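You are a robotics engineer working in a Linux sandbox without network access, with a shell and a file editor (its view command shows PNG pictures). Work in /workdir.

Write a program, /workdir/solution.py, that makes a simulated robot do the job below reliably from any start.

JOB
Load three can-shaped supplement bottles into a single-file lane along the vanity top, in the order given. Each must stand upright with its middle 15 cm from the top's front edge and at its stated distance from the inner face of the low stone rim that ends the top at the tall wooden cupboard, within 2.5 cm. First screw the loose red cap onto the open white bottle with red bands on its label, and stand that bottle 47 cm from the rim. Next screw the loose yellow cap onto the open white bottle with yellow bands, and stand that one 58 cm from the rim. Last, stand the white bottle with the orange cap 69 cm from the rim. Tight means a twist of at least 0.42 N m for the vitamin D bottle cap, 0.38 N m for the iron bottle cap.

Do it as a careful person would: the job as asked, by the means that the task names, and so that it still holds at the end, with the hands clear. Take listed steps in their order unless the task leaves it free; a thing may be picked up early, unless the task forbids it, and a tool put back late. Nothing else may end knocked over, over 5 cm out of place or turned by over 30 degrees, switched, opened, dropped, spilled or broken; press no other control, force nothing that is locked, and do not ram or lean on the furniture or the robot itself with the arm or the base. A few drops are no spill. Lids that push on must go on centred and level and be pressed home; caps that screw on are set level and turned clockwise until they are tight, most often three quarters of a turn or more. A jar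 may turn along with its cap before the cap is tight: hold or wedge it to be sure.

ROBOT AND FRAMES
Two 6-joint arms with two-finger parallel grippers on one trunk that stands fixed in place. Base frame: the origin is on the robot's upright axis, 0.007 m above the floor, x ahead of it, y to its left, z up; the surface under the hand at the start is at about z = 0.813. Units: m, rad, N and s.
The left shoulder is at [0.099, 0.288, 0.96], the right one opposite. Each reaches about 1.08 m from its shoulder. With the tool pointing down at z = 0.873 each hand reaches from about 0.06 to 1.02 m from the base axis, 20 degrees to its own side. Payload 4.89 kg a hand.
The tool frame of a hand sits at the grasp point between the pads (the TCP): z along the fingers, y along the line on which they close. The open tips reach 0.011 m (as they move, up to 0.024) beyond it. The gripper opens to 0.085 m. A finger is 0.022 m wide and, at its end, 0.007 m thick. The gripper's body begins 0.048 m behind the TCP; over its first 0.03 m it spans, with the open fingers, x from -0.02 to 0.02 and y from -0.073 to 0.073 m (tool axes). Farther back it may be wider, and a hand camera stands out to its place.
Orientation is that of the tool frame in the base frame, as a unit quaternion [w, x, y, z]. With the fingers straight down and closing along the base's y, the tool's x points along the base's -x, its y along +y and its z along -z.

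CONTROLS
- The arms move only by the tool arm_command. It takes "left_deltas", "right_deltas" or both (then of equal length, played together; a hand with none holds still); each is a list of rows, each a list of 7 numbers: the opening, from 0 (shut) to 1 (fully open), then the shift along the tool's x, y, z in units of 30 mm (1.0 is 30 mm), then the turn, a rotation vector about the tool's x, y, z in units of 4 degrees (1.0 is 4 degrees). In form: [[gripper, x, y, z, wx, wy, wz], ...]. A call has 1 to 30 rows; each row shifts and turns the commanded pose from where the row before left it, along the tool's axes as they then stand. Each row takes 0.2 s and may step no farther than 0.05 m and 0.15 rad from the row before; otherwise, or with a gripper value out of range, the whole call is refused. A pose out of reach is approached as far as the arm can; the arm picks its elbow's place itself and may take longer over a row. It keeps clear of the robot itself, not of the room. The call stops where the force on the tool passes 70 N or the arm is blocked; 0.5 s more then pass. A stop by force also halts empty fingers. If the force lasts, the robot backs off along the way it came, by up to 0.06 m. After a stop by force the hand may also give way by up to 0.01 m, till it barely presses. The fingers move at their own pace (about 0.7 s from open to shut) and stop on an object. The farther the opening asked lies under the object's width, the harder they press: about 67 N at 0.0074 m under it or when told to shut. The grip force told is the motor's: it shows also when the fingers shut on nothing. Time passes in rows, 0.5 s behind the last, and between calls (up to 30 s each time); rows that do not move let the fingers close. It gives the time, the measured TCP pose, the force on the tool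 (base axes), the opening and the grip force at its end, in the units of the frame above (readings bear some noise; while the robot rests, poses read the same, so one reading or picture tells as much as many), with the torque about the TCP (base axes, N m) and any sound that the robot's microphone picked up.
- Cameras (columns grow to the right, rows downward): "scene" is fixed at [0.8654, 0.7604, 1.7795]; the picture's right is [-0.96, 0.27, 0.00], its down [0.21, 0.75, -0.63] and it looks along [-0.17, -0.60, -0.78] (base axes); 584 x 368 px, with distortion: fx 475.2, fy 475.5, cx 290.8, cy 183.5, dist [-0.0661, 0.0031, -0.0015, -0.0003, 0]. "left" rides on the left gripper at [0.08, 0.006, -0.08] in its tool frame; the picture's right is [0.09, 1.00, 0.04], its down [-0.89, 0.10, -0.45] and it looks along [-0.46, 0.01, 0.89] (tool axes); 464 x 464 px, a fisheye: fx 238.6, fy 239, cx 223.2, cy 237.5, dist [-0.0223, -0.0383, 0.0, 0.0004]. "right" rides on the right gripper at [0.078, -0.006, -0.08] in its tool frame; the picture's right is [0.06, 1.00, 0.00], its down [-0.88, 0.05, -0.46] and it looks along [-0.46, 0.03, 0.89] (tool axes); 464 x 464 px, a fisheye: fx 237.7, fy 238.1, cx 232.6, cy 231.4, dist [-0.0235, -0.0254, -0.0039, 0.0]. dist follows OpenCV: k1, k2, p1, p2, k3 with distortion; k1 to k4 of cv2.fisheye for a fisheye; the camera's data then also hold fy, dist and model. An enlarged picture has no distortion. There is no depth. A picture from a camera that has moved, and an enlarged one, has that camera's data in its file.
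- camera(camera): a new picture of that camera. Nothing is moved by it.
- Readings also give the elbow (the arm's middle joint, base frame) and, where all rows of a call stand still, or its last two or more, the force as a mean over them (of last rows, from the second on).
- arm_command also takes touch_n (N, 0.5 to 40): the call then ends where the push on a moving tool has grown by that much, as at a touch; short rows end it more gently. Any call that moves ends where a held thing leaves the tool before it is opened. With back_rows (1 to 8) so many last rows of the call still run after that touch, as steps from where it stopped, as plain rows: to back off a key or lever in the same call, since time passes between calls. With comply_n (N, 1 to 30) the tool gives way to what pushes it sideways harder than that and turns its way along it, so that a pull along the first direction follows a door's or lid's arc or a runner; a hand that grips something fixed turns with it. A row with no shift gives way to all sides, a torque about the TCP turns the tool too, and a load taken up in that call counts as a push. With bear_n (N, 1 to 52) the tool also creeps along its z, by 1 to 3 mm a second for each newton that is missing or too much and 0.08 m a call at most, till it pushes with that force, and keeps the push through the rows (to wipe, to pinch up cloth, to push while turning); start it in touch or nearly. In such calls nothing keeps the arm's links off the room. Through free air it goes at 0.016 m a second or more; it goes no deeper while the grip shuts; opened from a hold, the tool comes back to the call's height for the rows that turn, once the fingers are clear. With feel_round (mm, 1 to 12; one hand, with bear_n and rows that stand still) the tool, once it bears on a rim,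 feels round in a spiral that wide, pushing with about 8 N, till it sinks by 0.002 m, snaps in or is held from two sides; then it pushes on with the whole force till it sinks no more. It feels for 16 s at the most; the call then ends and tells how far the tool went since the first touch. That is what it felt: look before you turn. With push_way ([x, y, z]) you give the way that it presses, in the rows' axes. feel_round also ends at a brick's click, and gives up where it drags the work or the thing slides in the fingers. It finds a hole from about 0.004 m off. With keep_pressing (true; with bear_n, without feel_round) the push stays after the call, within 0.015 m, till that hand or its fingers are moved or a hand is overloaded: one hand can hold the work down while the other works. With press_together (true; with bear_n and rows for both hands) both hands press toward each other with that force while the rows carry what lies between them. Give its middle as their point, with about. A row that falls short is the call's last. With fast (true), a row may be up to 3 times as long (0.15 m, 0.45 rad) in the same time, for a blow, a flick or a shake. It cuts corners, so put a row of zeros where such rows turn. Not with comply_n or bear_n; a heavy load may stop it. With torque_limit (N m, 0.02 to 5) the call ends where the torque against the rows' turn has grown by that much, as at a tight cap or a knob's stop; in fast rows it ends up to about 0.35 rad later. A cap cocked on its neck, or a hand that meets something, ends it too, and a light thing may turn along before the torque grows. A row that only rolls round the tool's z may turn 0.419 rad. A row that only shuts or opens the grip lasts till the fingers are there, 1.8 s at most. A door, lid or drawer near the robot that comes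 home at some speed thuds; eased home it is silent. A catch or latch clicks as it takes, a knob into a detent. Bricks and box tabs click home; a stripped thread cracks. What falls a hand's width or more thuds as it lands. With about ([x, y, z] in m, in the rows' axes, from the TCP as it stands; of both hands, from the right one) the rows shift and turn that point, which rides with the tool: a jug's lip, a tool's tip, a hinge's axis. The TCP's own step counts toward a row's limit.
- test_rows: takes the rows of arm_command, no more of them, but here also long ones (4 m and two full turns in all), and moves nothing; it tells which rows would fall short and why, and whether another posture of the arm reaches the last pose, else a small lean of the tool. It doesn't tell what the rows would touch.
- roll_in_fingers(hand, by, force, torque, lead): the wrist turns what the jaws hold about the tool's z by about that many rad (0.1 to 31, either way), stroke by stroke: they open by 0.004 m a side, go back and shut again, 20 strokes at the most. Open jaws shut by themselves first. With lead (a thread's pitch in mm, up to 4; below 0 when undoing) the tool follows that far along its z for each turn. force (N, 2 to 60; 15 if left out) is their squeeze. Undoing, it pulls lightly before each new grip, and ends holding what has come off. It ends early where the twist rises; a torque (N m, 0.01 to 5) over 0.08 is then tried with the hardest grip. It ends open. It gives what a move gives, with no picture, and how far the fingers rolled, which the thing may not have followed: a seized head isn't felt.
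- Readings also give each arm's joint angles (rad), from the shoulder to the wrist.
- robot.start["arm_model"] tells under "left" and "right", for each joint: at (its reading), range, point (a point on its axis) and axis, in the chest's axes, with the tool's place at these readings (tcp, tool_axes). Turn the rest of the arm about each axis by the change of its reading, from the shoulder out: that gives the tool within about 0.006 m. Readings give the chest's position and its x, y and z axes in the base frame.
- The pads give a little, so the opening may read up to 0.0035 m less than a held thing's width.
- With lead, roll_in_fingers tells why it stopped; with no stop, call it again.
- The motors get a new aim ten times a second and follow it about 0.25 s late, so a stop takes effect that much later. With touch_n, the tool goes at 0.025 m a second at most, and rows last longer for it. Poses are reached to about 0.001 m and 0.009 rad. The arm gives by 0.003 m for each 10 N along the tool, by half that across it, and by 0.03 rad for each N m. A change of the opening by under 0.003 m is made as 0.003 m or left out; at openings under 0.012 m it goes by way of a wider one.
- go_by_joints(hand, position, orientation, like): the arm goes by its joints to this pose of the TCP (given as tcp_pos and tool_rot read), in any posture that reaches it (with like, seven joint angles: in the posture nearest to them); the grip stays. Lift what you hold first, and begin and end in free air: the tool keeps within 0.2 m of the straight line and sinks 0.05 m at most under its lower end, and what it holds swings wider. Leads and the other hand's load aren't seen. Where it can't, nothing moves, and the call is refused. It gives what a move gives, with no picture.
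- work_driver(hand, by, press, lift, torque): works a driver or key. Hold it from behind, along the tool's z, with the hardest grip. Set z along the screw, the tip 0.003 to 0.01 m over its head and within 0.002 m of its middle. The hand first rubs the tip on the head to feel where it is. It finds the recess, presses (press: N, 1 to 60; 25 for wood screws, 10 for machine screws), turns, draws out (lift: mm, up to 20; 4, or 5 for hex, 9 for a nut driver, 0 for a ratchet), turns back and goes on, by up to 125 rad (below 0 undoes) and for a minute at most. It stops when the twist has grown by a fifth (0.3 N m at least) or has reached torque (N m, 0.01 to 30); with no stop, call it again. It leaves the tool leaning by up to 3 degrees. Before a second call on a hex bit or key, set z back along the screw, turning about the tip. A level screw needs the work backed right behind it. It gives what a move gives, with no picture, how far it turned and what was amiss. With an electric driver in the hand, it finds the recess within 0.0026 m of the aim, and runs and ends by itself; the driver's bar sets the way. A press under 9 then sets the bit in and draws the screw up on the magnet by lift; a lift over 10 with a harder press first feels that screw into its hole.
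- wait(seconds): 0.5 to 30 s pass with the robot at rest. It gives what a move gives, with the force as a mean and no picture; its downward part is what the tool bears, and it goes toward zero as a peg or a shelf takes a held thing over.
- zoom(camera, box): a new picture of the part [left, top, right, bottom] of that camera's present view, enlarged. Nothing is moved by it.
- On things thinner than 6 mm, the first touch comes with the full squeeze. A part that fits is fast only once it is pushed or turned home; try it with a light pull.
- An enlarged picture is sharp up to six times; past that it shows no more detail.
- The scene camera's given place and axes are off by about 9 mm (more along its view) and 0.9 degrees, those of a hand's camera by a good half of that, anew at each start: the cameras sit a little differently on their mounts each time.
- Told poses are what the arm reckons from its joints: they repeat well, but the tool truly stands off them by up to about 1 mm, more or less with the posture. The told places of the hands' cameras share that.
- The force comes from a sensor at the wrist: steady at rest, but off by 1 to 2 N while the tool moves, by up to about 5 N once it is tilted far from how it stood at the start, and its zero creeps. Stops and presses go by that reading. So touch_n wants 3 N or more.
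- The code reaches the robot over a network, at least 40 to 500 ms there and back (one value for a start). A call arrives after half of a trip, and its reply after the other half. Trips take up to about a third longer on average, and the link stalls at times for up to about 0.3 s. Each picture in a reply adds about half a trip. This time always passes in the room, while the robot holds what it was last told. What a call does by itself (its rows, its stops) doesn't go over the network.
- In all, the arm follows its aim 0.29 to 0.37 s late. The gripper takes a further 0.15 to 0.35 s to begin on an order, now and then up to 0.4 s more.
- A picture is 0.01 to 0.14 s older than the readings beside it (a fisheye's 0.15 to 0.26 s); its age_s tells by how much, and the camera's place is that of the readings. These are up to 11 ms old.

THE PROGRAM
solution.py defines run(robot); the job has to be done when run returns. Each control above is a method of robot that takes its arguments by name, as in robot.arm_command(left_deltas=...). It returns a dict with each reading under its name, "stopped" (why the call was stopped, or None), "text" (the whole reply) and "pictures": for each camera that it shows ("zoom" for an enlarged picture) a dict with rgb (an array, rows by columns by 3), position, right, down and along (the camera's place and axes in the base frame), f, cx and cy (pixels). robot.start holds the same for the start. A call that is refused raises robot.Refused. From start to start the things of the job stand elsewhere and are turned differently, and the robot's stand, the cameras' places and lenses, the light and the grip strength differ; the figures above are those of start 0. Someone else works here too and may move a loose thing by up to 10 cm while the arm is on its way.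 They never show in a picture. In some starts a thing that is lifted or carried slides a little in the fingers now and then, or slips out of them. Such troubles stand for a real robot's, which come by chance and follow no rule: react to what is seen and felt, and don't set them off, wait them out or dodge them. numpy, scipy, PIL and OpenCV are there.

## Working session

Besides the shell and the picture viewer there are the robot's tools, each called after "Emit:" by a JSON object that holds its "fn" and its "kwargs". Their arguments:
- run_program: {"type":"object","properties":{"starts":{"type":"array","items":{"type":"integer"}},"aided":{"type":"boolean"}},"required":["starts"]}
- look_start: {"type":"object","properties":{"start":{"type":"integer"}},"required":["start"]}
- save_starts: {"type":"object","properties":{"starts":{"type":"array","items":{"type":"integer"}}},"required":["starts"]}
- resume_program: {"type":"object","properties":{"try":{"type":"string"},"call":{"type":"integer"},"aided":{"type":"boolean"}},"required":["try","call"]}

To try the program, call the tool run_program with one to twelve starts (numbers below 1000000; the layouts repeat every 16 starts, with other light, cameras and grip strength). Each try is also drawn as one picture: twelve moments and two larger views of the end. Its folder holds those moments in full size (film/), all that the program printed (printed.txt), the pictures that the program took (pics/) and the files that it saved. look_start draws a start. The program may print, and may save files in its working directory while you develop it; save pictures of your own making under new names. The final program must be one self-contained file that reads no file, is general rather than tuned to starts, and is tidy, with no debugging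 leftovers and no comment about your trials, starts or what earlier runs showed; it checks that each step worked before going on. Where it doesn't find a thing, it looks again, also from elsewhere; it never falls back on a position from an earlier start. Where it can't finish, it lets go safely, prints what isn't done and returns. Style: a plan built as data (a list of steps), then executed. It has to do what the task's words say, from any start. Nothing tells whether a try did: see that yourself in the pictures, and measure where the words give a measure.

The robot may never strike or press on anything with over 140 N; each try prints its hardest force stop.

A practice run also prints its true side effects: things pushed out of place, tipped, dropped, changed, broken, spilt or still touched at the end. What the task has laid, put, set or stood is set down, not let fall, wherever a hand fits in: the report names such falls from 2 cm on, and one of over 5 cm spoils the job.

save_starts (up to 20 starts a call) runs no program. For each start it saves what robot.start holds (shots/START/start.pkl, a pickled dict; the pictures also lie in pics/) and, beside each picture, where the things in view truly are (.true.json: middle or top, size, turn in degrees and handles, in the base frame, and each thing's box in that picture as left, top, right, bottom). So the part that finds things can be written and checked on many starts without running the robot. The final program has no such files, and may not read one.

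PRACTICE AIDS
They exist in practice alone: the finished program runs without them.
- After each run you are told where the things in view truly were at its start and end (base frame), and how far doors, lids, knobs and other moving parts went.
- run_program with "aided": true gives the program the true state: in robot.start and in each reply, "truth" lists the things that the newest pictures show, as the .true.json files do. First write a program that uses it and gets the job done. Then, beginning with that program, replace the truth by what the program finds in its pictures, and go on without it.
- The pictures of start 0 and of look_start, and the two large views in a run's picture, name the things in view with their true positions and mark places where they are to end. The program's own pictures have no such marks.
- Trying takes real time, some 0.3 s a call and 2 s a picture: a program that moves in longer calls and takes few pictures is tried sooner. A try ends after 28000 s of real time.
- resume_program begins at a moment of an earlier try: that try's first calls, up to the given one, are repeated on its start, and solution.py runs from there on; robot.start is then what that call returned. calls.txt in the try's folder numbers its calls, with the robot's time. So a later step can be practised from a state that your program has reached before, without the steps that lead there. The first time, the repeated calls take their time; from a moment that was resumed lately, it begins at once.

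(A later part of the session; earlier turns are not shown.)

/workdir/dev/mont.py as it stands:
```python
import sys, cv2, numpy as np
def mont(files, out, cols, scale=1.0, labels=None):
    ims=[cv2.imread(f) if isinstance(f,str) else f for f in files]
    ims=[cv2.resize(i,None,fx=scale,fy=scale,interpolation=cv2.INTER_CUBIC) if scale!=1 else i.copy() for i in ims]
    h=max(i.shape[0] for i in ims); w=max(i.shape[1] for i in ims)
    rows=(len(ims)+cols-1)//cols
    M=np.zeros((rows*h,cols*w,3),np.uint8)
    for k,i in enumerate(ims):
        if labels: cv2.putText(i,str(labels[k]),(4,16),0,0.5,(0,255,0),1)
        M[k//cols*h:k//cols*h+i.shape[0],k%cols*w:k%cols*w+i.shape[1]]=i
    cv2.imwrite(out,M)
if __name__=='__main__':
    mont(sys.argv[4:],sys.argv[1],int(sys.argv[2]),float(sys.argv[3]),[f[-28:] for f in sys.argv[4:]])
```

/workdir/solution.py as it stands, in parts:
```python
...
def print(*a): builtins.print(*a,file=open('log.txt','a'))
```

Emit:
{"fn": "run_program", "kwargs": {"starts": [0,5,15], "aided": true}}

```text
start 0: the program ran to its end; ended at 49 s after 38 calls; force stops 0; side effects: none; picture: runs/006_start0/film.png
truly, at the start (base frame, m): iron bottle middle [0.671, 0.345, 0.853], turned -143.0 degrees; middle of the vanity top top [0.864, 0.144, 0.813], turned -83.0 degrees; vitamin D bottle middle [0.531, 0.365, 0.857], turned 157.0 degrees; vitamin C bottle middle [0.996, -0.029, 0.85], turned -91.0 degrees; cough syrup cap middle [0.602, -0.279, 0.901], turned -143.0 degrees; antacid flip lid middle [0.65, -0.318, 0.933], turned to -0.0 degrees (shut 0.0, open 165.0); antacid bottle cap middle [0.65, -0.318, 0.926], turned -89.0 degrees; cough syrup bottle middle [0.602, -0.279, 0.86], turned -143.0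 degrees; antacid bottle middle [0.65, -0.318, 0.871], turned -89.0 degrees; cream carton scrap middle [0.641, -0.402, 0.878], turned 14.0 degrees; caplet blister middle [0.634, -0.408, 0.867], turned -74.0 degrees; caplet blister middle [0.643, -0.4, 0.86], turned -67.0 degrees; caplet blister middle [0.644, -0.398, 0.853], turned -91.0 degrees; vitamin D bottle cap middle [0.732, 0.273, 0.819], turned -101.0 degrees; saline packet middle [0.745, -0.391, 0.867], turned 103.0 degrees; printer power key middle [0.815, 0.404, 0.857], slid to -0.0 (shut 0.0, open 0.002)
truly, at the end (base frame, m): iron bottle middle [0.671, 0.345, 0.853], turned -143.0 degrees; middle of the vanity top top [0.864, 0.144, 0.813], turned -83.0 degrees; vitamin D bottle middle [0.531, 0.365, 0.857], turned 157.0 degrees; vitamin C bottle middle [0.996, -0.029, 0.85], turned -91.0 degrees; antacid flip lid middle [0.65, -0.318, 0.933], turned to -0.0 degrees (shut 0.0, open 165.0); antacid bottle cap middle [0.65, -0.318, 0.926], turned -89.0 degrees; cough syrup cap middle [0.602, -0.279, 0.901], turned -143.0 degrees; antacid bottle middle [0.65, -0.318, 0.871], turned -89.0 degrees; cough syrup bottle middle [0.602, -0.279, 0.86], turned -143.0 degrees; cream carton scrap middle [0.641, -0.402, 0.878], turned 14.0 degrees; saline packet middle [0.745, -0.391, 0.867], turned 103.0 degrees; saline packet middle [0.746, -0.395, 0.864], turned 103.0 degrees; saline packet middle [0.746, -0.396, 0.862], turned 102.0 degrees; saline packet middle [0.747, -0.401, 0.86], turned 103.0 degrees; saline packet middle [0.747, -0.398, 0.857], turned 102.0 degrees; caplet blister middle [0.643, -0.4, 0.86], turned -67.0 degrees
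truly, parts that move: antacid flip lid turns from 0 (shut) to 165 (open) degrees: -0 at the start, -0 to -0 on the way, -0 at the end; printer power key slides from 0 (shut) to 2 (open) mm: -0 at the start, -0 to -0 on the way, -0 at the end; next name key slides from 0 (shut) to 2 (open) mm: -0 at the start, -0 to -0 on the way, -0 at the end; print key slides from 0 (shut) to 2 (open) mm: -0 at the start, -0 to -0 on the way, -0 at the end; thermometer key slides from 0 (shut) to 2 (open) mm: -0 at the start, -0 to -0 on the way, -0 at the end; tape cover turns from 0 (shut) to 115 (open) degrees: -0 at the start, -0 to -0 on the way, -0 at the end; scale tare button slides from 0 (shut) to 2 (open) mm: -0 at the start, -0 to -0 on the way, -0 at the end

start 5: the program ran to its end; ended at 62 s after 38 calls; force stops 0; side effects: none; picture: runs/006_start5/film.png
truly, at the start (base frame, m): iron bottle middle [0.57, 0.12, 0.859], turned -80.0 degrees; middle of the vanity top top [0.815, 0.052, 0.819], turned -92.0 degrees; vitamin D bottle middle [0.569, 0.034, 0.863], turned -64.0 degrees; vitamin C bottle middle [0.923, -0.12, 0.857], turned -92.0 degrees; antacid flip lid middle [0.544, -0.368, 0.94], turned to -0.0 degrees (shut 0.0, open 165.0); cough syrup cap middle [0.492, -0.316, 0.908], turned -103.0 degrees; antacid bottle cap middle [0.545, -0.368, 0.933], turned -148.0 degrees; printer power key middle [0.781, 0.278, 0.864], slid to -0.0 (shut 0.0, open 0.002); next name key middle [0.804, 0.253, 0.864], slid to -0.0 (shut 0.0, open 0.002); vitamin D bottle cap middle [0.691, 0.206, 0.826], turned -71.0 degrees; print key middle [0.826, 0.227, 0.864], slid to -0.0 (shut 0.0, open 0.002); cough syrup bottle middle [0.492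, -0.316, 0.866], turned -103.0 degrees; antacid bottle middle [0.545, -0.368, 0.878], turned -148.0 degrees; label printer middle [0.857, 0.277, 0.841], turned -48.0 degrees; tape cover middle [0.877, 0.319, 0.863], turned to -0.0 degrees (shut 0.0, open 115.0); softgel blister middle [0.718, -0.158, 0.823], turned -62.0 degrees
truly, at the end (base frame, m): 
truly, parts that move: antacid flip lid turns from 0 (shut) to 165 (open) degrees: -0 at the start, -0 to -0 on the way, -0 at the end; printer power key slides from 0 (shut) to 2 (open) mm: -0 at the start, -0 to -0 on the way, -0 at the end; next name key slides from 0 (shut) to 2 (open) mm: -0 at the start, -0 to -0 on the way, -0 at the end; print key slides from 0 (shut) to 2 (open) mm: -0 at the start, -0 to -0 on the way, -0 at the end; tape cover turns from 0 (shut) to 115 (open) degrees: -0 at the start, -0 to -0 on the way, -0 at the end; thermometer key slides from 0 (shut) to 2 (open) mm: -0 at the start, -0 to -0 on the way, -0 at the end; scale tare button slides from 0 (shut) to 2 (open) mm: -0 at the start, -0 to -0 on the way, -0 at the end

start 15: the program ran to its end; ended at 50 s after 38 calls; force stops 0; side effects: none; picture: runs/006_start15/film.png
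truly, at the start (base frame, m): iron bottle middle [0.544, 0.254, 0.863], turned 79.0 degrees; middle of the vanity top top [0.862, 0.055, 0.823], turned -90.0 degrees; vitamin D bottle middle [0.739, 0.0, 0.867], turned -133.0 degrees; vitamin C bottle middle [0.976, -0.112, 0.861], turned -82.0 degrees; antacid flip lid middle [0.608, -0.379, 0.944], turned to -0.0 degrees (shut 0.0, open 165.0); antacid bottle cap middle [0.608, -0.379, 0.937], turned -91.0 degrees; cough syrup cap middle [0.551, -0.341, 0.912], turned -176.0 degrees; antacid bottle middle [0.608, -0.379, 0.882], turned -91.0 degrees; cough syrup bottle middle [0.551, -0.341, 0.87], turned -176.0 degrees; cream carton scrap middle [0.579, -0.462, 0.889], turned 8.0 degrees; saline packet middle [0.683, -0.463, 0.877], turned 97.0 degrees; caplet blister middle [0.581, -0.46, 0.87], turned -74.0 degrees; caplet blister middle [0.582, -0.458, 0.863], turned -97.0 degrees; saline packet middle [0.684, -0.473, 0.87], turned 97.0 degrees; saline packet middle [0.684, -0.47, 0.868], turned 96.0 degrees; swab tub lid middle [0.794, -0.422, 0.871], turned -66.0 degrees
truly, at the end (base frame, m): iron bottle middle [0.544, 0.254, 0.863], turned 79.0 degrees; middle of the vanity top top [0.862, 0.055, 0.823], turned -90.0 degrees; vitamin D bottle middle [0.739, 0.0, 0.867], turned -133.0 degrees; vitamin C bottle middle [0.976, -0.112, 0.861], turned -82.0 degrees; antacid flip lid middle [0.608, -0.379, 0.944], turned to -0.0 degrees (shut 0.0, open 165.0); antacid bottle cap middle [0.608, -0.379, 0.937], turned -91.0 degrees; cough syrup cap middle [0.551, -0.341, 0.912], turned -176.0 degrees; antacid bottle middle [0.608, -0.379, 0.882], turned -91.0 degrees; green name panel middle [0.864,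 -0.197, 0.849], turned -82.0 degrees; green carton flap middle [0.844, -0.163, 0.832], turned to 62.0 degrees (shut 0.0, open 95.0); green medicine carton middle [0.852, -0.22, 0.834], turned -82.0 degrees; softgel blister middle [0.805, -0.094, 0.827], turned -99.0 degrees; cough syrup bottle middle [0.551, -0.341, 0.87], turned -176.0 degrees; softgel blister middle [0.86, -0.128, 0.827], turned -76.0 degrees; swab tub lid middle [0.794, -0.422, 0.871], turned -66.0 degrees; saline packet middle [0.683, -0.463, 0.877], turned 97.0 degrees
truly, parts that move: antacid flip lid turns from 0 (shut) to 165 (open) degrees: -0 at the start, -0 to -0 on the way, -0 at the end; print key slides from 0 (shut) to 2 (open) mm: -0 at the start, -0 to -0 on the way, -0 at the end; next name key slides from 0 (shut) to 2 (open) mm: -0 at the start, -0 to -0 on the way, -0 at the end; printer power key slides from 0 (shut) to 2 (open) mm: -0 at the start, -0 to -0 on the way, -0 at the end; thermometer key slides from 0 (shut) to 2 (open) mm: -0 at the start, -0 to -0 on the way, -0 at the end; tape cover turns from 0 (shut) to 115 (open) degrees: -0 at the start, -0 to -0 on the way, -0 at the end; scale tare button slides from 0 (shut) to 2 (open) mm: -0 at the start, -0 to -0 on the way, -0 at the end; green carton flap turns from 0 (shut) to 95 (open) degrees: 62 at the start, 62 to 62 on the way, 62 at the end
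```

```bash
cd /workdir; grep -h -c STOP runs/006_*/log.txt;  python3 dev/mont.py view/a.png 6 0.66 runs/006_start5/pics/*zoom.png; cat runs/006_start5/pics/*zoom.json | head -c 300
```

```text
0
0
0
{"position": [0.4747, 0.4471, 1.1947], "right": [0.019, 0.9967, 0.0791], "down": [0.8786, -0.0544, 0.4744], "along": [0.4772, 0.0605, -0.8767], "f": 339.8, "cx": 232.9, "cy": 379.0, "age_s": 0.182}{"position": [0.4603, 0.297, 1.2051], "right": [0.0333, 0.9964, 0.0783], "down": [0.9476, -0.0564, 0.31
```

View /workdir/view/a.png

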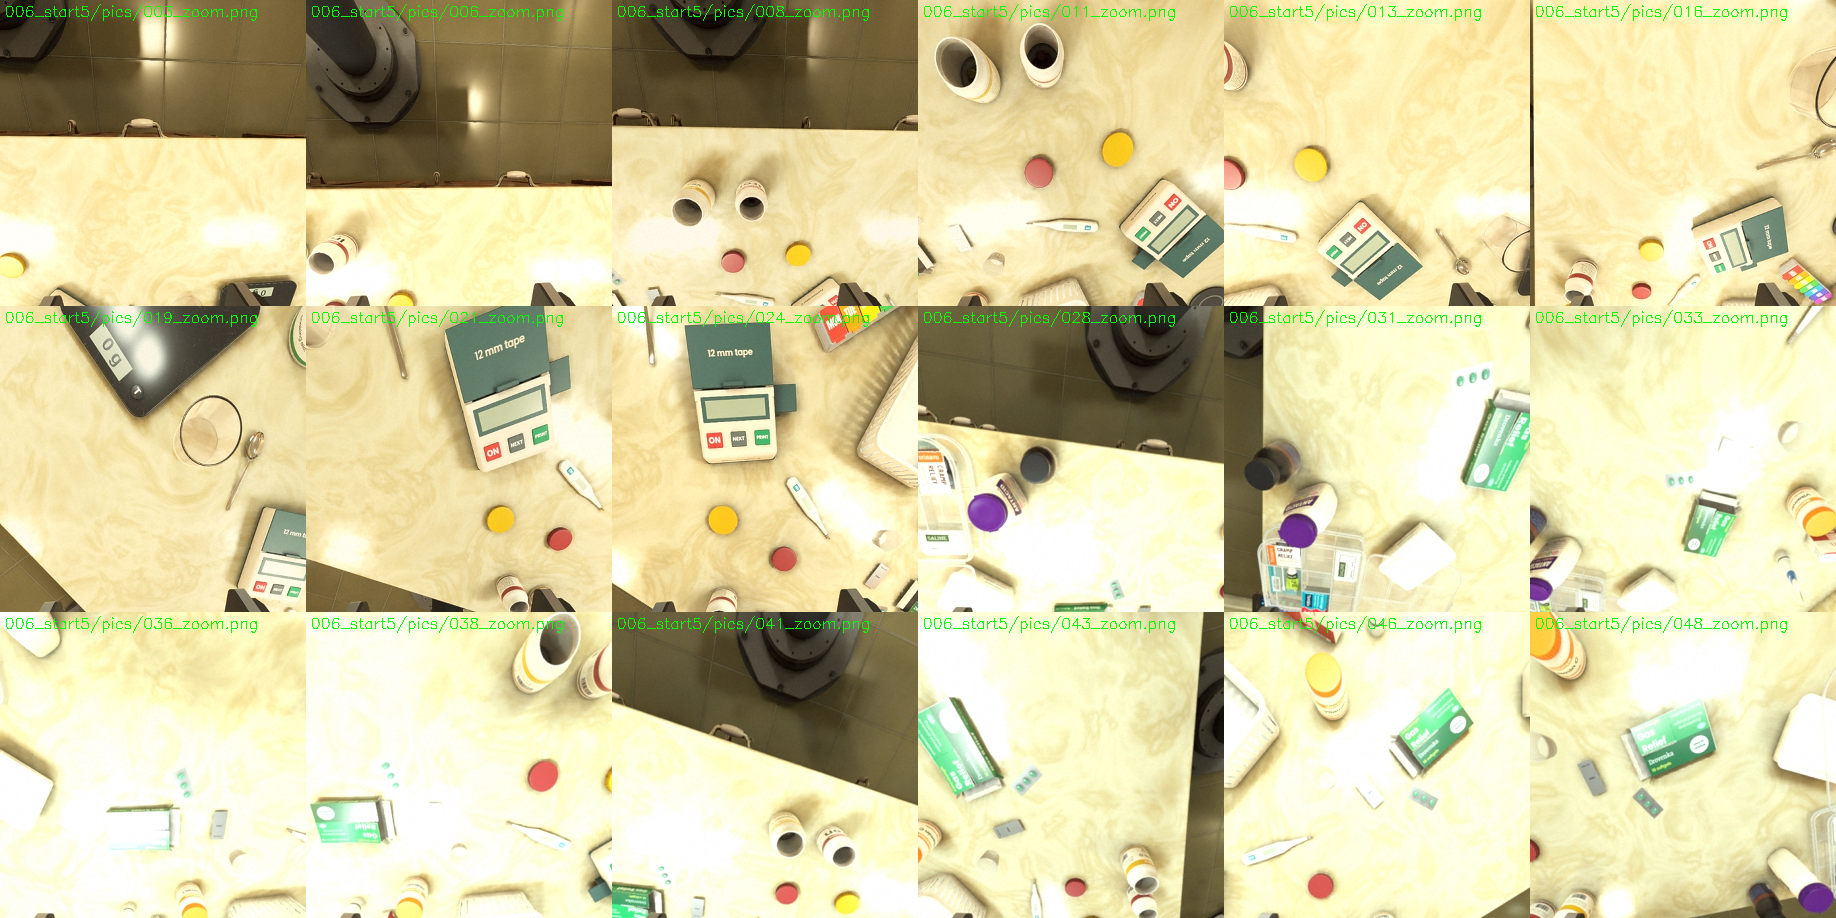

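```bash
cd /workdir; python3 dev/mont.py view/a.png 6 0.6 $(ls runs/006_start0/pics/*zoom.png | sed -n '1p;4p;8p;10p;14p;17p') $(ls runs/006_start15/pics/*zoom.png| sed -n '1p;4p;8p;10p;14p;17p'); python3 - <<'E'
import cv2,glob,numpy as np
for s in (0,5,15):
    print(s,[tuple(np.percentile(cv2.imread(f).reshape(-1,3),75,axis=0)[::-1].astype(int).tolist()) for f in sorted(glob.glob(f'runs/006_start{s}/pics/*.png'))])
E
```

```text
0 [(206, 179, 148), (210, 185, 159), (233, 221, 193), (230, 216, 183), (220, 204, 169), (231, 218, 188), (245, 233, 206), (232, 219, 192), (223, 210, 179), (239, 225, 192), (227, 215, 187), (227, 214, 187), (206, 197, 179), (212, 204, 180), (196, 191, 170), (207, 202, 179), (232, 229, 209), (214, 210, 187), (232, 227, 203), (234, 231, 210), (196, 191, 169)]
5 [(244, 205, 174), (255, 255, 241), (223, 225, 192), (255, 243, 186), (254, 250, 188), (245, 230, 179), (246, 230, 176), (255, 246, 190), (255, 246, 192), (249, 235, 183), (245, 229, 176), (253, 237, 179), (255, 255, 224), (255, 255, 213), (255, 255, 220), (255, 255, 242), (255, 255, 242), (255, 255, 222), (254, 254, 209), (255, 255, 231), (254, 253, 207)]
15 [(195, 199, 167), (220, 208, 189), (135, 132, 129), (209, 202, 198), (210, 201, 194), (204, 199, 198), (208, 204, 207), (194, 188, 187), (219, 213, 211), (216, 210, 207), (211, 206, 206), (191, 185, 182), (207, 198, 195), (205, 197, 193), (208, 200, 197), (199, 193, 189), (208, 202, 203), (208, 200, 196), (198, 190, 186), (195, 189, 189), (208, 200, 195)]
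```

View /workdir/view/a.png

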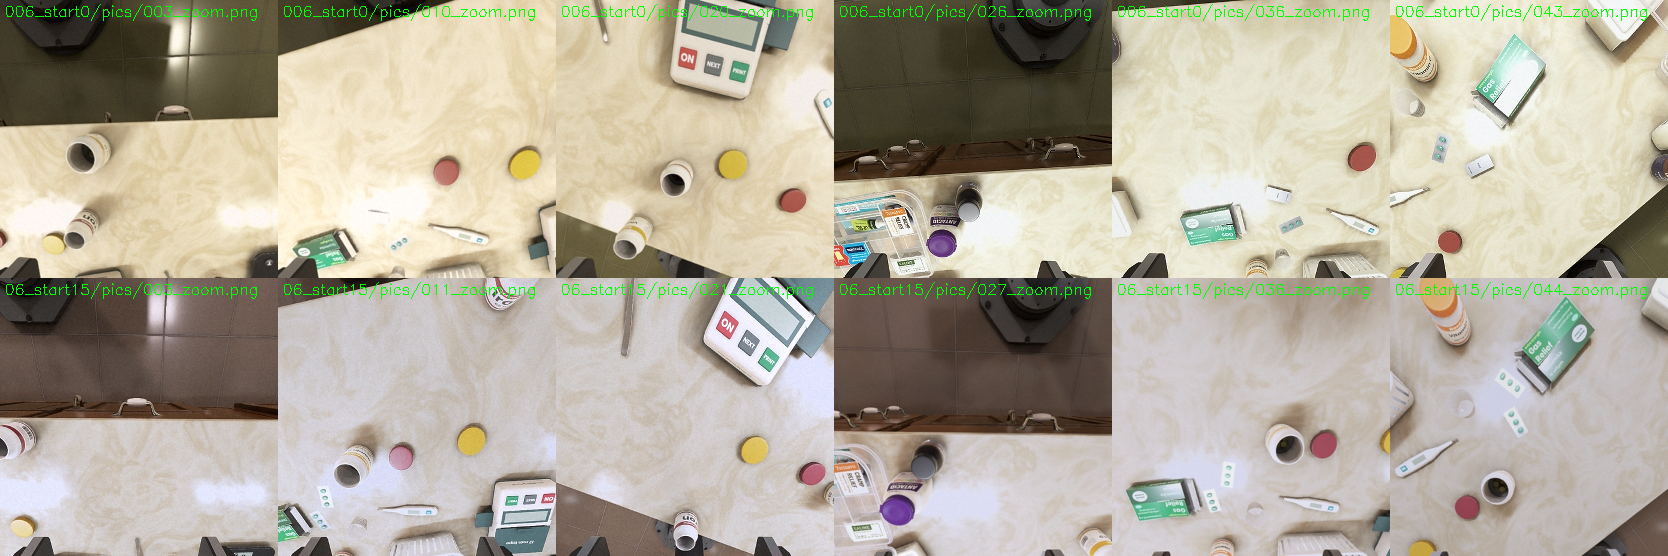

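Emit:
{"fn": "save_starts", "kwargs": {"starts": [16,17,21,31,32,37,48,53,101,202,303,1003,2011,3005,4014,5000,6012,7007,80001,900013]}}

```text
shots/16: start.pkl, pics/000_scene.true.json, pics/000_right.true.json, pics/000_left.true.json
shots/17: start.pkl, pics/000_scene.true.json, pics/000_right.true.json, pics/000_left.true.json
shots/21: start.pkl, pics/000_scene.true.json, pics/000_right.true.json, pics/000_left.true.json
shots/31: start.pkl, pics/000_scene.true.json, pics/000_right.true.json, pics/000_left.true.json
shots/32: start.pkl, 
shots/37: start.pkl, pics/000_scene.true.json, pics/000_right.true.json, pics/000_left.true.json
shots/48: start.pkl, pics/000_scene.true.json, pics/000_right.true.json, pics/000_left.true.json
shots/53: start.pkl, pics/000_scene.true.json, pics/000_right.true.json, pics/000_left.true.json
shots/101: start.pkl, pics/000_scene.true.json, pics/000_right.true.json, pics/000_left.true.json
shots/202: start.pkl, 
shots/303: start.pkl, pics/000_scene.true.json, pics/000_right.true.json, pics/000_left.true.json
shots/1003: start.pkl, pics/000_scene.true.json, pics/000_right.true.json, pics/000_left.true.json
shots/2011: start.pkl, pics/000_scene.true.json, pics/000_right.true.json, pics/000_left.true.json
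shots/3005: start.pkl, pics/000_scene.true.json, pics/000_right.true.json, pics/000_left.true.json
shots/4014: start.pkl, pics/000_scene.true.json, pics/000_right.true.json, pics/000_left.true.json
shots/5000: start.pkl, pics/000_scene.true.json, pics/000_right.true.json, pics/000_left.true.json
shots/6012: start.pkl, pics/000_scene.true.json, pics/000_right.true.json, pics/000_left.true.json
shots/7007: start.pkl, pics/000_scene.true.json, pics/000_right.true.json, pics/000_left.true.json
shots/80001: start.pkl, pics/000_scene.true.json, pics/000_right.true.json, pics/000_left.true.json
shots/900013: start.pkl, pics/000_scene.true.json, pics/000_right.true.json, pics/000_left.true.json
```

```bash
cd /workdir; python3 - <<'E'
import json,glob,pickle,os,numpy as np
for s in sorted(map(int,os.listdir('shots')),key=lambda s:(s%16,s)):
    st=pickle.load(open(f'shots/{s}/start.pkl','rb'))
    d={}
    for f in glob.glob(f'shots/{s}/pics/*.true.json'):
        for t in json.load(open(f))['things']: d[t['name']]=t
    br=[np.median(st['pictures'][c]['rgb'][200:290,170:300].reshape(-1,3),axis=0).astype(int).tolist() for c in('left','right')]
    print(s,s%16,*br,*[d[n].get('centre',d[n].get('top')) for n in('iron bottle','middle of the vanity top') if n in d],d.get('iron bottle',{}).get('size',[0])[-1])
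E
```

```text
0 0 [208, 180, 147] [232, 219, 201] [0.671, 0.345, 0.853] [0.864, 0.144, 0.813] 0.08
16 0 [207, 210, 188] [247, 241, 246] [0.671, 0.345, 0.853] [0.864, 0.144, 0.813] 0.08
32 0 [220, 202, 172] [255, 255, 233] 0
48 0 [209, 201, 161] [215, 208, 184] [0.671, 0.345, 0.853] [0.864, 0.144, 0.813] 0.08
1 1 [234, 218, 180] [234, 240, 212] [0.549, 0.079, 0.851] [0.837, 0.063, 0.811] 0.08
17 1 [204, 180, 151] [225, 203, 173] [0.549, 0.079, 0.851] [0.837, 0.063, 0.811] 0.08
80001 1 [254, 240, 207] [228, 207, 190] [0.549, 0.079, 0.851] [0.837, 0.063, 0.811] 0.08
2 2 [179, 157, 145] [200, 187, 180] 0
3 3 [239, 221, 214] [225, 207, 200] [0.586, 0.219, 0.853] [0.812, 0.187, 0.813] 0.08
4 4 [212, 201, 179] [229, 216, 211] 0
5 5 [239, 200, 169] [255, 255, 254] [0.57, 0.12, 0.859] [0.815, 0.052, 0.819] 0.08
21 5 [196, 191, 153] [231, 229, 195] [0.57, 0.12, 0.859] [0.815, 0.052, 0.819] 0.08
37 5 [204, 192, 170] [215, 213, 200] [0.57, 0.12, 0.859] [0.815, 0.052, 0.819] 0.08
53 5 [235, 206, 179] [226, 201, 179] [0.57, 0.12, 0.859] [0.815, 0.052, 0.819] 0.08
101 5 [226, 211, 182] [254, 245, 210] [0.57, 0.12, 0.859] [0.815, 0.052, 0.819] 0.08
6 6 [218, 210, 191] [228, 232, 211] 0
7 7 [215, 237, 228] [245, 252, 229] [0.632, 0.184, 0.859] [0.841, 0.145, 0.819] 0.08
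8 8 [199, 182, 166] [247, 228, 189] [0.602, 0.36, 0.853] [0.828, 0.109, 0.813] 0.08
5000 8 [229, 213, 182] [254, 219, 209] [0.602, 0.36, 0.853] [0.828, 0.109, 0.813] 0.08
9 9 [202, 208, 172] [211, 200, 177] 0
10 10 [235, 211, 194] [255, 254, 251] [0.589, 0.033, 0.865] [0.838, 0.141, 0.825] 0.08
202 10 [225, 209, 182] [221, 230, 201] 0
11 11 [215, 213, 174] [228, 215, 198] [0.669, 0.047, 0.862] [0.883, 0.051, 0.822] 0.08
1003 11 [211, 198, 162] [255, 254, 223] [0.669, 0.047, 0.862] [0.883, 0.051, 0.822] 0.08
2011 11 [230, 212, 199] [214, 220, 194] [0.669, 0.047, 0.862] [0.883, 0.051, 0.822] 0.08
12 12 [235, 224, 193] [236, 231, 211] [0.551, 0.074, 0.858] [0.85, -0.008, 0.818] 0.08
6012 12 [230, 200, 177] [234, 230, 204] [0.551, 0.074, 0.858] [0.85, -0.008, 0.818] 0.08
13 13 [189, 167, 148] [240, 234, 193] [0.67, 0.299, 0.852] [0.873, 0.163, 0.812] 0.08
3005 13 [248, 236, 189] [253, 240, 206] [0.671, 0.299, 0.852] [0.873, 0.163, 0.812] 0.08
900013 13 [233, 221, 187] [238, 234, 201] [0.671, 0.299, 0.852] [0.873, 0.163, 0.812] 0.08
14 14 [254, 228, 207] [254, 254, 238] [0.575, -0.053, 0.863] [0.868, 0.185, 0.823] 0.08
4014 14 [255, 236, 196] [222, 229, 200] [0.575, -0.053, 0.863] [0.868, 0.185, 0.823] 0.08
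15 15 [199, 204, 172] [229, 221, 206] [0.544, 0.254, 0.863] [0.862, 0.055, 0.823] 0.08
31 15 [224, 222, 195] [213, 219, 193] [0.544, 0.254, 0.863] [0.862, 0.055, 0.823] 0.08
303 15 [214, 207, 185] [238, 239, 209] [0.544, 0.254, 0.863] [0.862, 0.055, 0.823] 0.08
7007 15 [250, 218, 191] [246, 237, 216] [0.544, 0.254, 0.863] [0.862, 0.055, 0.823] 0.08
```

```bash
cd /workdir; mkdir -p parts; cat > parts/10_head.py <<'E'
"""Cap two supplement bottles and stand three in a lane along the vanity top.

The hand cameras survey the top and are calibrated against its marbling. One
hand then steadies an open bottle from the side while the other sets its cap
on, screws it to a measured twist and carries the bottle to the lane.
Units are m, rad, N and s, in the base frame.
"""
import itertools
from dataclasses import dataclass, field

import cv2
import numpy as np
from scipy import ndimage, sparse
from scipy.optimize import least_squares
from scipy.sparse.csgraph import dijkstra
from scipy.spatial import cKDTree
from scipy.spatial.transform import Rotation

E
cat > parts/20_geometry.py <<'E'

class Setback(Exception):
    """A part of a step did not work out; the step may be tried afresh."""


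# ---------------------------------------------------------------- geometry

UP = np.array([0.0, 0.0, 1.0])
MIRROR = np.diag([1.0, -1.0, 1.0])
FINGERS_DOWN = np.diag([-1.0, 1.0, -1.0])
rad = np.radians
norm = np.linalg.norm


def spin(vector):
    return Rotation.from_rotvec(vector).as_matrix()


def spin_between(first, second):
    """Rotation vector, in the axes of the first, that leads to the second."""
    return Rotation.from_matrix(first.T @ second).as_rotvec()


def heading(angle):
    return np.stack([np.cos(angle), np.sin(angle), np.zeros_like(angle, float)], -1)


def bearing(vector):
    return float(np.arctan2(vector[1], vector[0]))


def wrap(angle):
    return (angle + np.pi) % (2 * np.pi) - np.pi


def at_height(point, z):
    return np.array([point[0], point[1], z], float)


def apart(first, second):
    """Level distance between two points."""
    return float(np.hypot(first[0] - second[0], first[1] - second[1]))


def downward(yaw=0.0, lean=0.0):
    """Fingers down with the camera looking toward yaw; lean swings them that way."""
    return spin([0, 0, yaw]) @ spin([0, -lean, 0]) @ FINGERS_DOWN


def pointing(azimuth, lean):
    """Fingers swung from straight down toward azimuth, with the camera on top."""
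    return downward(azimuth + np.pi, -lean)


class Grid:
    """Square cells over a level rectangle; arrays on it are indexed [x, y]."""

    def __init__(self, low, high, cell):
        self.low, self.cell = np.array(low[:2], float), cell
        axes = [np.arange(low[k], high[k], cell) for k in (0, 1)]
        self.xy = np.stack(np.meshgrid(*axes, indexing="ij"), -1)
        self.shape = self.xy.shape[:2]

    def place(self, index):
        return self.low + self.cell * np.asarray(index)

    def index(self, point):
        index = np.round((np.asarray(point)[:2] - self.low) / self.cell).astype(int)
        return tuple(np.clip(index, 0, np.array(self.shape) - 1))

E
cat > parts/30_views.py <<'E'

# ---------------------------------------------------------------- pictures

@dataclass
class Mount:
    """How a hand camera truly sits, against its told place, in its own axes."""
    shift: np.ndarray = field(default_factory=lambda: np.zeros(3))
    turn: np.ndarray = field(default_factory=lambda: np.eye(3))


class View:
    """An enlarged, hence undistorted, picture of a hand camera."""

    def __init__(self, picture, mount):
        self.rgb = np.ascontiguousarray(picture["rgb"], np.float32)
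        self.mount = mount
        self.told_eye = np.array(picture["position"], float)
        self.told_axes = np.stack([picture[k] for k in ("right", "down", "along")], 1)
        self.lens = np.array([[picture["f"], 0, picture["cx"]],
                              [0, picture.get("fy", picture["f"]), picture["cy"]],
                              [0, 0, 1]])
        self.clear = np.ones(self.rgb.shape[:2], np.uint8)

    @property
    def eye(self):
        return self.told_eye + self.told_axes @ self.mount.shift

    @property
    def matrix(self):
        return self.lens @ (self.told_axes @ self.mount.turn).T

    def pixels(self, points):
        scaled = (np.asarray(points) - self.eye) @ self.matrix.T
        return scaled[..., :2] / np.maximum(scaled[..., 2:], 1e-4)

    def rays(self, pixels):
        pixels = np.asarray(pixels, float)
        full = np.concatenate([pixels, np.ones_like(pixels[..., :1])], -1)
        rays = full @ np.linalg.inv(self.matrix).T
        return rays / norm(rays, axis=-1, keepdims=True)

    def on_level(self, pixels, z):
        rays = self.rays(pixels)
        return self.eye + rays * (z - self.eye[2]) / np.minimum(rays[..., 2:], -1e-3)

    def hide(self, corners):
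        """Mark what a convex body covers as not showing the room."""
        outline = np.clip(self.pixels(corners), -2e4, 2e4).astype(np.int32)
        cv2.fillConvexPoly(self.clear, cv2.convexHull(outline), 0)

    def sample(self, image, points):
        """The image's values at points of the room, and which of them are in view."""
        pixels = self.pixels(points).astype(np.float32)
        shape = pixels.shape[:-1]
        pixels = np.clip(pixels, -9, 9999).reshape(-1, shape[-1], 2)
        values = cv2.remap(image, pixels, None, cv2.INTER_LINEAR, borderMode=cv2.BORDER_REPLICATE)
        seen = cv2.remap(self.clear, pixels, None, cv2.INTER_NEAREST)
        return values.reshape(shape + image.shape[2:]), seen.reshape(shape) > 0

    def flatten(self, image, grid, z):
        """The image as laid on a grid at height z, and which cells are in view."""
        corner = at_height(grid.low, z) - self.eye
        warp = self.matrix @ np.stack([[0, grid.cell, 0], [grid.cell, 0, 0], corner], 1)
        size, inverse = grid.shape[::-1], cv2.WARP_INVERSE_MAP
        flat = cv2.warpPerspective(image, warp, size, flags=inverse | cv2.INTER_LINEAR,
                                   borderMode=cv2.BORDER_REPLICATE)
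        seen = cv2.warpPerspective(self.clear, warp, size, flags=inverse | cv2.INTER_NEAREST)
        return flat, seen > 0

    @property
    def grey(self):
        """Brightness, mostly from blue, which shows the marbling best and clips last."""
        return self.rgb @ np.float32([0.15, 0.25, 0.6])


def blur(image, sigma):
    return cv2.GaussianBlur(image, (0, 0), sigma)


def texture(image, fine, coarse, floor):
    """Band-passed image with its local contrast evened out."""
    band = blur(image, fine) - blur(image, coarse)
    return band / np.sqrt(blur(band * band, coarse) + floor ** 2)


def densest(values, width):
    """The middle of the tightest cluster among the values."""
    values = np.sort(values)
    ends = np.searchsorted(values, values + width)
    first = np.argmax(ends - np.arange(len(values)))
    return float(np.median(values[first:ends[first]]))


def rough_top_height(views):
    """The height at which most features that two views share lie."""
    sift, matcher = cv2.SIFT_create(800), cv2.BFMatcher()
    features = []
    for view in views:
        image = np.clip(128 + 55 * texture(view.grey, 1.0, 12, 3), 0, 255).astype(np.uint8)
        keys, codes = sift.detectAndCompute(image, view.clear)
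        if len(keys) > 10:
            features.append((view.eye, view.rays([key.pt for key in keys]), codes))
    heights = []
    for (eye_a, rays_a, codes_a), (eye_b, rays_b, codes_b) in itertools.combinations(features, 2):
        if not 0.05 < norm(eye_a - eye_b) < 0.35:
            continue
        for best, second in matcher.knnMatch(codes_a, codes_b, k=2):
            if best.distance < 0.8 * second.distance:
                a, b = rays_a[best.queryIdx], rays_b[best.trainIdx]
                far = np.linalg.lstsq(np.stack([a, -b], 1), eye_b - eye_a, rcond=None)[0]
                point = eye_a + far[0] * a
                if norm(point - eye_b - far[1] * b) < 0.02 and 0.15 < eye_a[2] - point[2] < 0.7:
                    heights.append(point[2])
    if len(heights) < 20:
        raise Setback("the vanity top was not seen")
    return densest(heights, 0.025)


def shared_patches(views, z, leeway):
    """Pixel pairs that show the same patch of the level z in two views."""
    eyes = np.array([view.eye for view in views])
    grid = Grid(eyes.min(0) - 0.35, eyes.max(0) + 0.35, 0.0015)
    half, reach = 16, int(leeway / grid.cell)
    flats = []
    for view in views:
        flat, seen = view.flatten(view.grey, grid, z)
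        whole = ndimage.minimum_filter(seen, 2 * half + 1, mode="constant")
        flats.append((view, np.pad(texture(flat, 1.0, 5, 1.5) * seen, reach), whole))
    pairs = []
    for (view_a, flat_a, whole_a), (view_b, flat_b, whole_b) in itertools.combinations(flats, 2):
        found = []
        for i, j in 22 * np.argwhere((whole_a & whole_b)[::22, ::22]):
            u, v = i + reach - half, j + reach - half
            size = 2 * half + 1
            around = flat_b[u - reach:u + size + reach, v - reach:v + size + reach]
            match = cv2.matchTemplate(around, flat_a[u:u + size, v:v + size], cv2.TM_CCOEFF_NORMED)
            p, q = np.unravel_index(match.argmax(), match.shape)
            if match[p, q] < 0.55 or min(p, q) == 0 or max(p, q) == 2 * reach:
                continue
            m = match[p - 1:p + 2, q - 1:q + 2]
            mixed = (m[2, 2] + m[0, 0] - m[2, 0] - m[0, 2]) / 4
            curve = -np.array([[m[2, 1] + m[0, 1] - 2 * m[1, 1], mixed],
                               [mixed, m[1, 2] + m[1, 0] - 2 * m[1, 1]]])
            if np.linalg.eigvalsh(curve)[0] > 0.04:
                fraction = np.linalg.solve(curve, [m[2, 1] - m[0, 1], m[1, 2] - m[1, 0]]) / 2
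                there = np.array([i + p - reach, j + q - reach]) + fraction
                found.append([at_height(grid.place([i, j]), z), at_height(grid.place(there), z)])
        if len(found) >= 3:
            found = np.array(found)
            pairs.append((view_a, view_a.pixels(found[:, 0]), view_b, view_b.pixels(found[:, 1])))
    return pairs


def calibrate(views, mounts):
    """Set the mounts so that all views agree on the top's marbling; give its height."""
    spread = np.tile([0.005] * 3 + [0.01] * 3, len(mounts))

    def misfit(unknowns, pairs):
        for mount, own in zip(mounts, unknowns[1:].reshape(-1, 6)):
            mount.shift, mount.turn = own[:3], spin(own[3:])
        gaps = [(a.on_level(in_a, unknowns[0]) - b.on_level(in_b, unknowns[0]))[:, :2].ravel()
                for a, in_a, b, in_b in pairs]
        return np.concatenate(gaps + [0.001 * unknowns[1:] / spread]) * 1000

    unknowns = np.r_[rough_top_height(views), np.zeros(len(spread))]
    for leeway, scales in ((0.03, (8, 3, 1)), (0.006, (0.6,))):
        pairs = shared_patches(views, unknowns[0], leeway)
        if len(pairs) < 6:
            raise Setback("the views of the top do not match one another")
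        for scale in scales:
            unknowns = least_squares(misfit, unknowns, args=(pairs,), loss="cauchy",
                                     f_scale=scale, x_scale=0.005, max_nfev=40).x
        r=misfit(unknowns, pairs)
        print(len(pairs),len(r),np.round(np.percentile(abs(r),[50,75,90]),2),np.round(unknowns*1000,1)) #DEV
    return float(unknowns[0])

E
cat > dev/load.py <<'E'
import glob,pickle,time,sys
sys.path.insert(0,'/workdir/dev')
from mont import mont
exec(''.join(open(f).read() for f in sorted(glob.glob('/workdir/parts/*.py'))))
def old(run):
    M={'left':Mount(),'right':Mount()}; V=[]
    for f in sorted(glob.glob(f'/workdir/runs/{run}/p0*.pkl')):
        v=View(pickle.load(open(f,'rb')),M['left' if 'left' in f else 'right']); v.clear[415:]=0; V.append(v)
    return V,M,pickle.load(open(f'/workdir/runs/{run}/truth.pkl','rb'))
def bgr(a): return np.ascontiguousarray(np.clip(a,0,255).astype(np.uint8)[...,::-1])
E
cat > /tmp/t.py <<'E'
exec(open('/workdir/dev/load.py').read())
ims=[]
for s in(0,5,15):
    V,M,T=old(f'006_start{s}'); t=time.time()
    print(T['middle of the vanity top'],rough_top_height(V),time.time()-t)
    z=calibrate(V,list(M.values())); print(z,time.time()-t)
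    g=Grid([.4,-.6],[1.1,.7],.002); F=[v.flatten(v.rgb,g,z) for v in V]
    ims.append(bgr(sum(f*m[...,None] for f,m in F)/np.maximum(1,sum(m*1 for f,m in F))[...,None]))
mont(ims,'/workdir/view/a.png',3)
E
python3 /tmp/t.py
```

```text
{'name': 'middle of the vanity top', 'top': [0.864, 0.144, 0.813], 'size': [0.68, 0.67], 'yaw': -83.0} 0.8027271325826408 0.9373691082000732
99 5456 [0.88 1.51 2.2 ] [ 8.118e+02 -1.600e+00  3.000e+00  1.760e+01 -6.300e+00 -5.600e+00
 -4.600e+00  7.100e+00  6.500e+00 -2.000e-01  9.000e-01  1.300e+00
  3.600e+00]
98 4858 [0.85 1.42 2.  ] [ 8.118e+02 -2.000e+00  2.700e+00  1.740e+01 -7.200e+00 -4.700e+00
 -4.100e+00  6.600e+00  6.200e+00 -2.000e-01  0.000e+00  2.400e+00
  4.100e+00]
0.8118295000175235 5.1036529541015625
{'name': 'middle of the vanity top', 'top': [0.815, 0.052, 0.819], 'size': [0.68, 0.67], 'yaw': -92.0} 0.8197592519565078 0.874814510345459
87 4394 [0.3  0.58 1.52] [818.6   0.9  -2.2  -7.5  -5.2   1.6   4.5  -4.3   1.6  -4.4  14.5  12.5
 -11.9]
89 4240 [0.25 0.47 0.93] [ 8.186e+02  8.000e-01 -2.400e+00 -7.600e+00 -5.700e+00  1.700e+00
  4.600e+00 -4.200e+00  1.800e+00 -4.400e+00  1.490e+01  1.230e+01
 -1.180e+01]
0.8186175741219835 4.5199806690216064
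{'name': 'middle of the vanity top', 'top': [0.862, 0.055, 0.823], 'size': [0.68, 0.67], 'yaw': -90.0} 0.8237238707210748 0.9135496616363525
92 4922 [0.64 1.18 1.92] [ 8.208e+02  1.600e+00 -1.100e+00 -2.000e-01 -2.100e+00 -4.200e+00
 -9.200e+00  4.300e+00 -2.000e+00  8.000e-01 -8.000e-01 -1.920e+01
 -5.700e+00]
90 4718 [0.6  1.09 1.76] [ 8.206e+02  1.900e+00 -1.400e+00 -1.000e-01 -2.500e+00 -4.900e+00
 -9.100e+00  4.100e+00 -2.400e+00  5.000e-01 -1.800e+00 -1.900e+01
 -5.300e+00]
0.8205791731303703 4.8555073738098145
```

View /workdir/view/a.png

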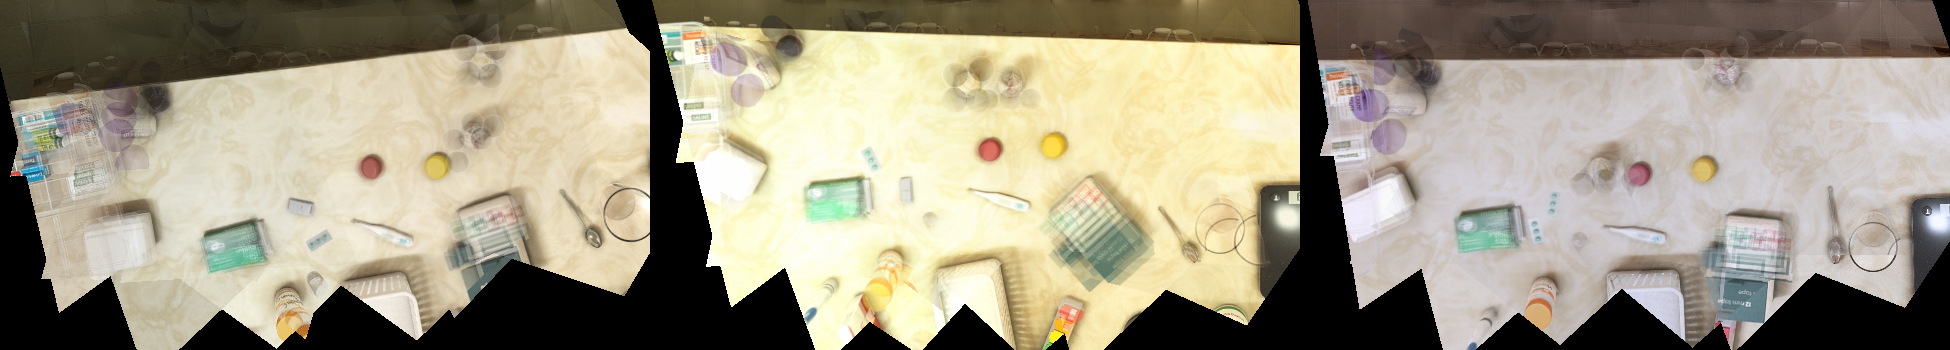

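```bash
cd /workdir; cat > /tmp/t.py <<'E'
exec(open('/workdir/dev/load.py').read())
np.set_printoptions(suppress=True,linewidth=200)
import io,contextlib
for s in(0,5,15):
    V,M,T=old(f'006_start{s}')
    with contextlib.redirect_stdout(io.StringIO()): z=calibrate(V,list(M.values()))
    pairs=shared_patches(V,z,0.006); K0=[v.lens.copy() for v in V]; E0=[v.told_eye.copy() for v in V]
    ms=list(M.values())
    base=np.r_[z,np.concatenate([np.r_[m.shift,Rotation.from_matrix(m.turn).as_rotvec()] for m in ms])]
    for mode,n in(('f',2),('fc',6),('fck',8),('tilt',2),('view',54)):
        def mis(u):
            for m,o in zip(ms,u[1:13].reshape(-1,6)): m.shift,m.turn=o[:3],spin(o[3:])
            e=u[13:]
            for i,v in enumerate(V):
                k=0 if v.mount is ms[0] else 1; v.lens=K0[i].copy(); v.told_eye=E0[i].copy(); v.k=0
                if mode[0]=='f': v.lens[0,0]*=1+e[k]; v.lens[1,1]*=1+e[k]
                if mode[:2]=='fc': v.lens[:2,2]+=e[2+2*k:4+2*k]*v.lens[0,0]
                if mode=='fck': v.k=e[6+k]
                if mode=='view': v.told_eye+=e[3*i:3*i+3]
                if mode=='tilt': v.told_eye[2]+=e@(v.told_eye[:2]-[.6,0])
            def ud(v,p):
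                q=(p-v.lens[:2,2])/v.lens[0,0]; return v.lens[:2,2]+v.lens[0,0]*q*(1+v.k*(q*q).sum(1))[:,None]
            return np.concatenate([(a.on_level(ud(a,p),u[0])-b.on_level(ud(b,q),u[0]))[:,:2].ravel() for a,p,b,q in pairs]+[e*(0.5 if mode=='view' else .01),u[1:13]*.1])*1000
        r=least_squares(mis,np.r_[base,np.zeros(n)],loss='cauchy',f_scale=.6,x_scale=.005,max_nfev=30)
        print(s,mode,np.round(np.percentile(abs(r.fun),[50,75,90]),2),np.round(r.x[:21]*1000,1))
E
python3 /tmp/t.py
```

```text
0 f [0.81 1.39 1.95] [812.2  -1.3   1.   11.  -11.3  -6.6  -4.2   6.6   7.4   2.7   2.4   2.4   3.8  17.4  -9. ]
0 fc [0.77 1.32 1.96] [812.7  -4.7  -1.8  28.2   7.1  -5.7  -3.7   5.4   8.3   2.7   3.3  -0.5   3.5 -24.8 -10.3  -7.9 -27.   -6.7   0.8]
0 fck [0.76 1.32 1.94] [812.5  -4.5  -1.5  27.9   9.3  -6.2  -3.9   5.3   8.9   2.4   9.4  -0.9   3.4 -23.9  -9.3  -7.9 -28.3  -7.2  -3.8  -3.3  -6.6]
0 tilt [0.73 1.34 2.04] [812.4  -2.1   2.6  17.6  -6.8  -4.2  -3.7   5.7   6.4  -1.4  -0.7   4.5   4.4   8.    3.8]
0 view [0.17 0.35 0.67] [813.6  -1.5   3.1  17.7  -7.8  -6.7  -4.8   7.2   4.2   0.5  -4.8   2.7   4.   -0.5  -0.9   0.2   0.7   1.    0.1  -0.3   0.7]
5 f [0.25 0.47 0.94] [818.6   0.8  -2.5  -8.   -6.    1.7   4.6  -4.2   1.9  -3.8  15.2  12.2 -11.8   1.1  -1.6]
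5 fc [0.25 0.47 0.92] [818.6   0.9  -2.6  -7.9  -6.    1.8   4.6  -4.4   2.2  -5.5  13.   11.8 -11.7   0.9   2.5   0.4  -0.2  -1.1   3. ]
5 fck [0.25 0.46 0.92] [818.6   1.   -2.7  -8.   -7.6   1.8   4.5  -4.4   2.2  -5.6  12.1  11.8 -11.7   1.1   2.6   0.4   1.2  -1.1   3.8   1.7   1. ]
5 tilt [0.25 0.47 0.92] [818.5   1.   -2.4  -7.7  -5.8   1.4   4.5  -4.2   1.6  -4.2  14.7  12.3 -11.7  -0.4  -0.8]
5 view [0.16 0.33 0.79] [818.6   0.5  -2.6  -7.2  -6.3   2.3   3.9  -4.1   0.7  -4.   12.7  12.3 -12.   -0.1  -0.3   0.1  -0.   -0.4   0.    0.2  -0.1]
15 f [0.58 1.1  1.79] [820.5   1.9  -1.5   0.1  -2.6  -4.9  -9.1   3.9  -2.9  -1.8  -3.  -18.5  -5.3  -0.3   6.7]
15 fc [0.56 1.08 1.81] [820.7   2.2  -1.5   3.5   2.3  -3.9  -9.1   4.9  -3.3  -0.8  -1.4 -16.6  -5.5  -8.5   4.4   1.8  -5.1   4.4  -2.8]
15 fck [0.55 1.09 1.8 ] [820.6   2.2  -1.5   3.4   2.9  -3.9  -9.1   4.9  -3.   -1.2   2.6 -16.7  -5.4  -8.    5.5   1.8  -5.7   4.5  -5.9  -1.   -5. ]
15 tilt [0.58 1.11 1.72] [821.    1.5  -1.8  -0.1  -3.3  -4.   -9.1   3.9  -2.    0.3  -1.2 -18.4  -5.3   3.6   1. ]
15 view [0.19 0.39 0.73] [822.6   1.   -0.6  -0.3  -2.9  -2.8 -10.2   2.8  -2.2  -0.1  -2.8 -15.2  -3.5  -0.5  -2.4   0.2   1.    1.4   0.8  -0.4  -0.4]
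```

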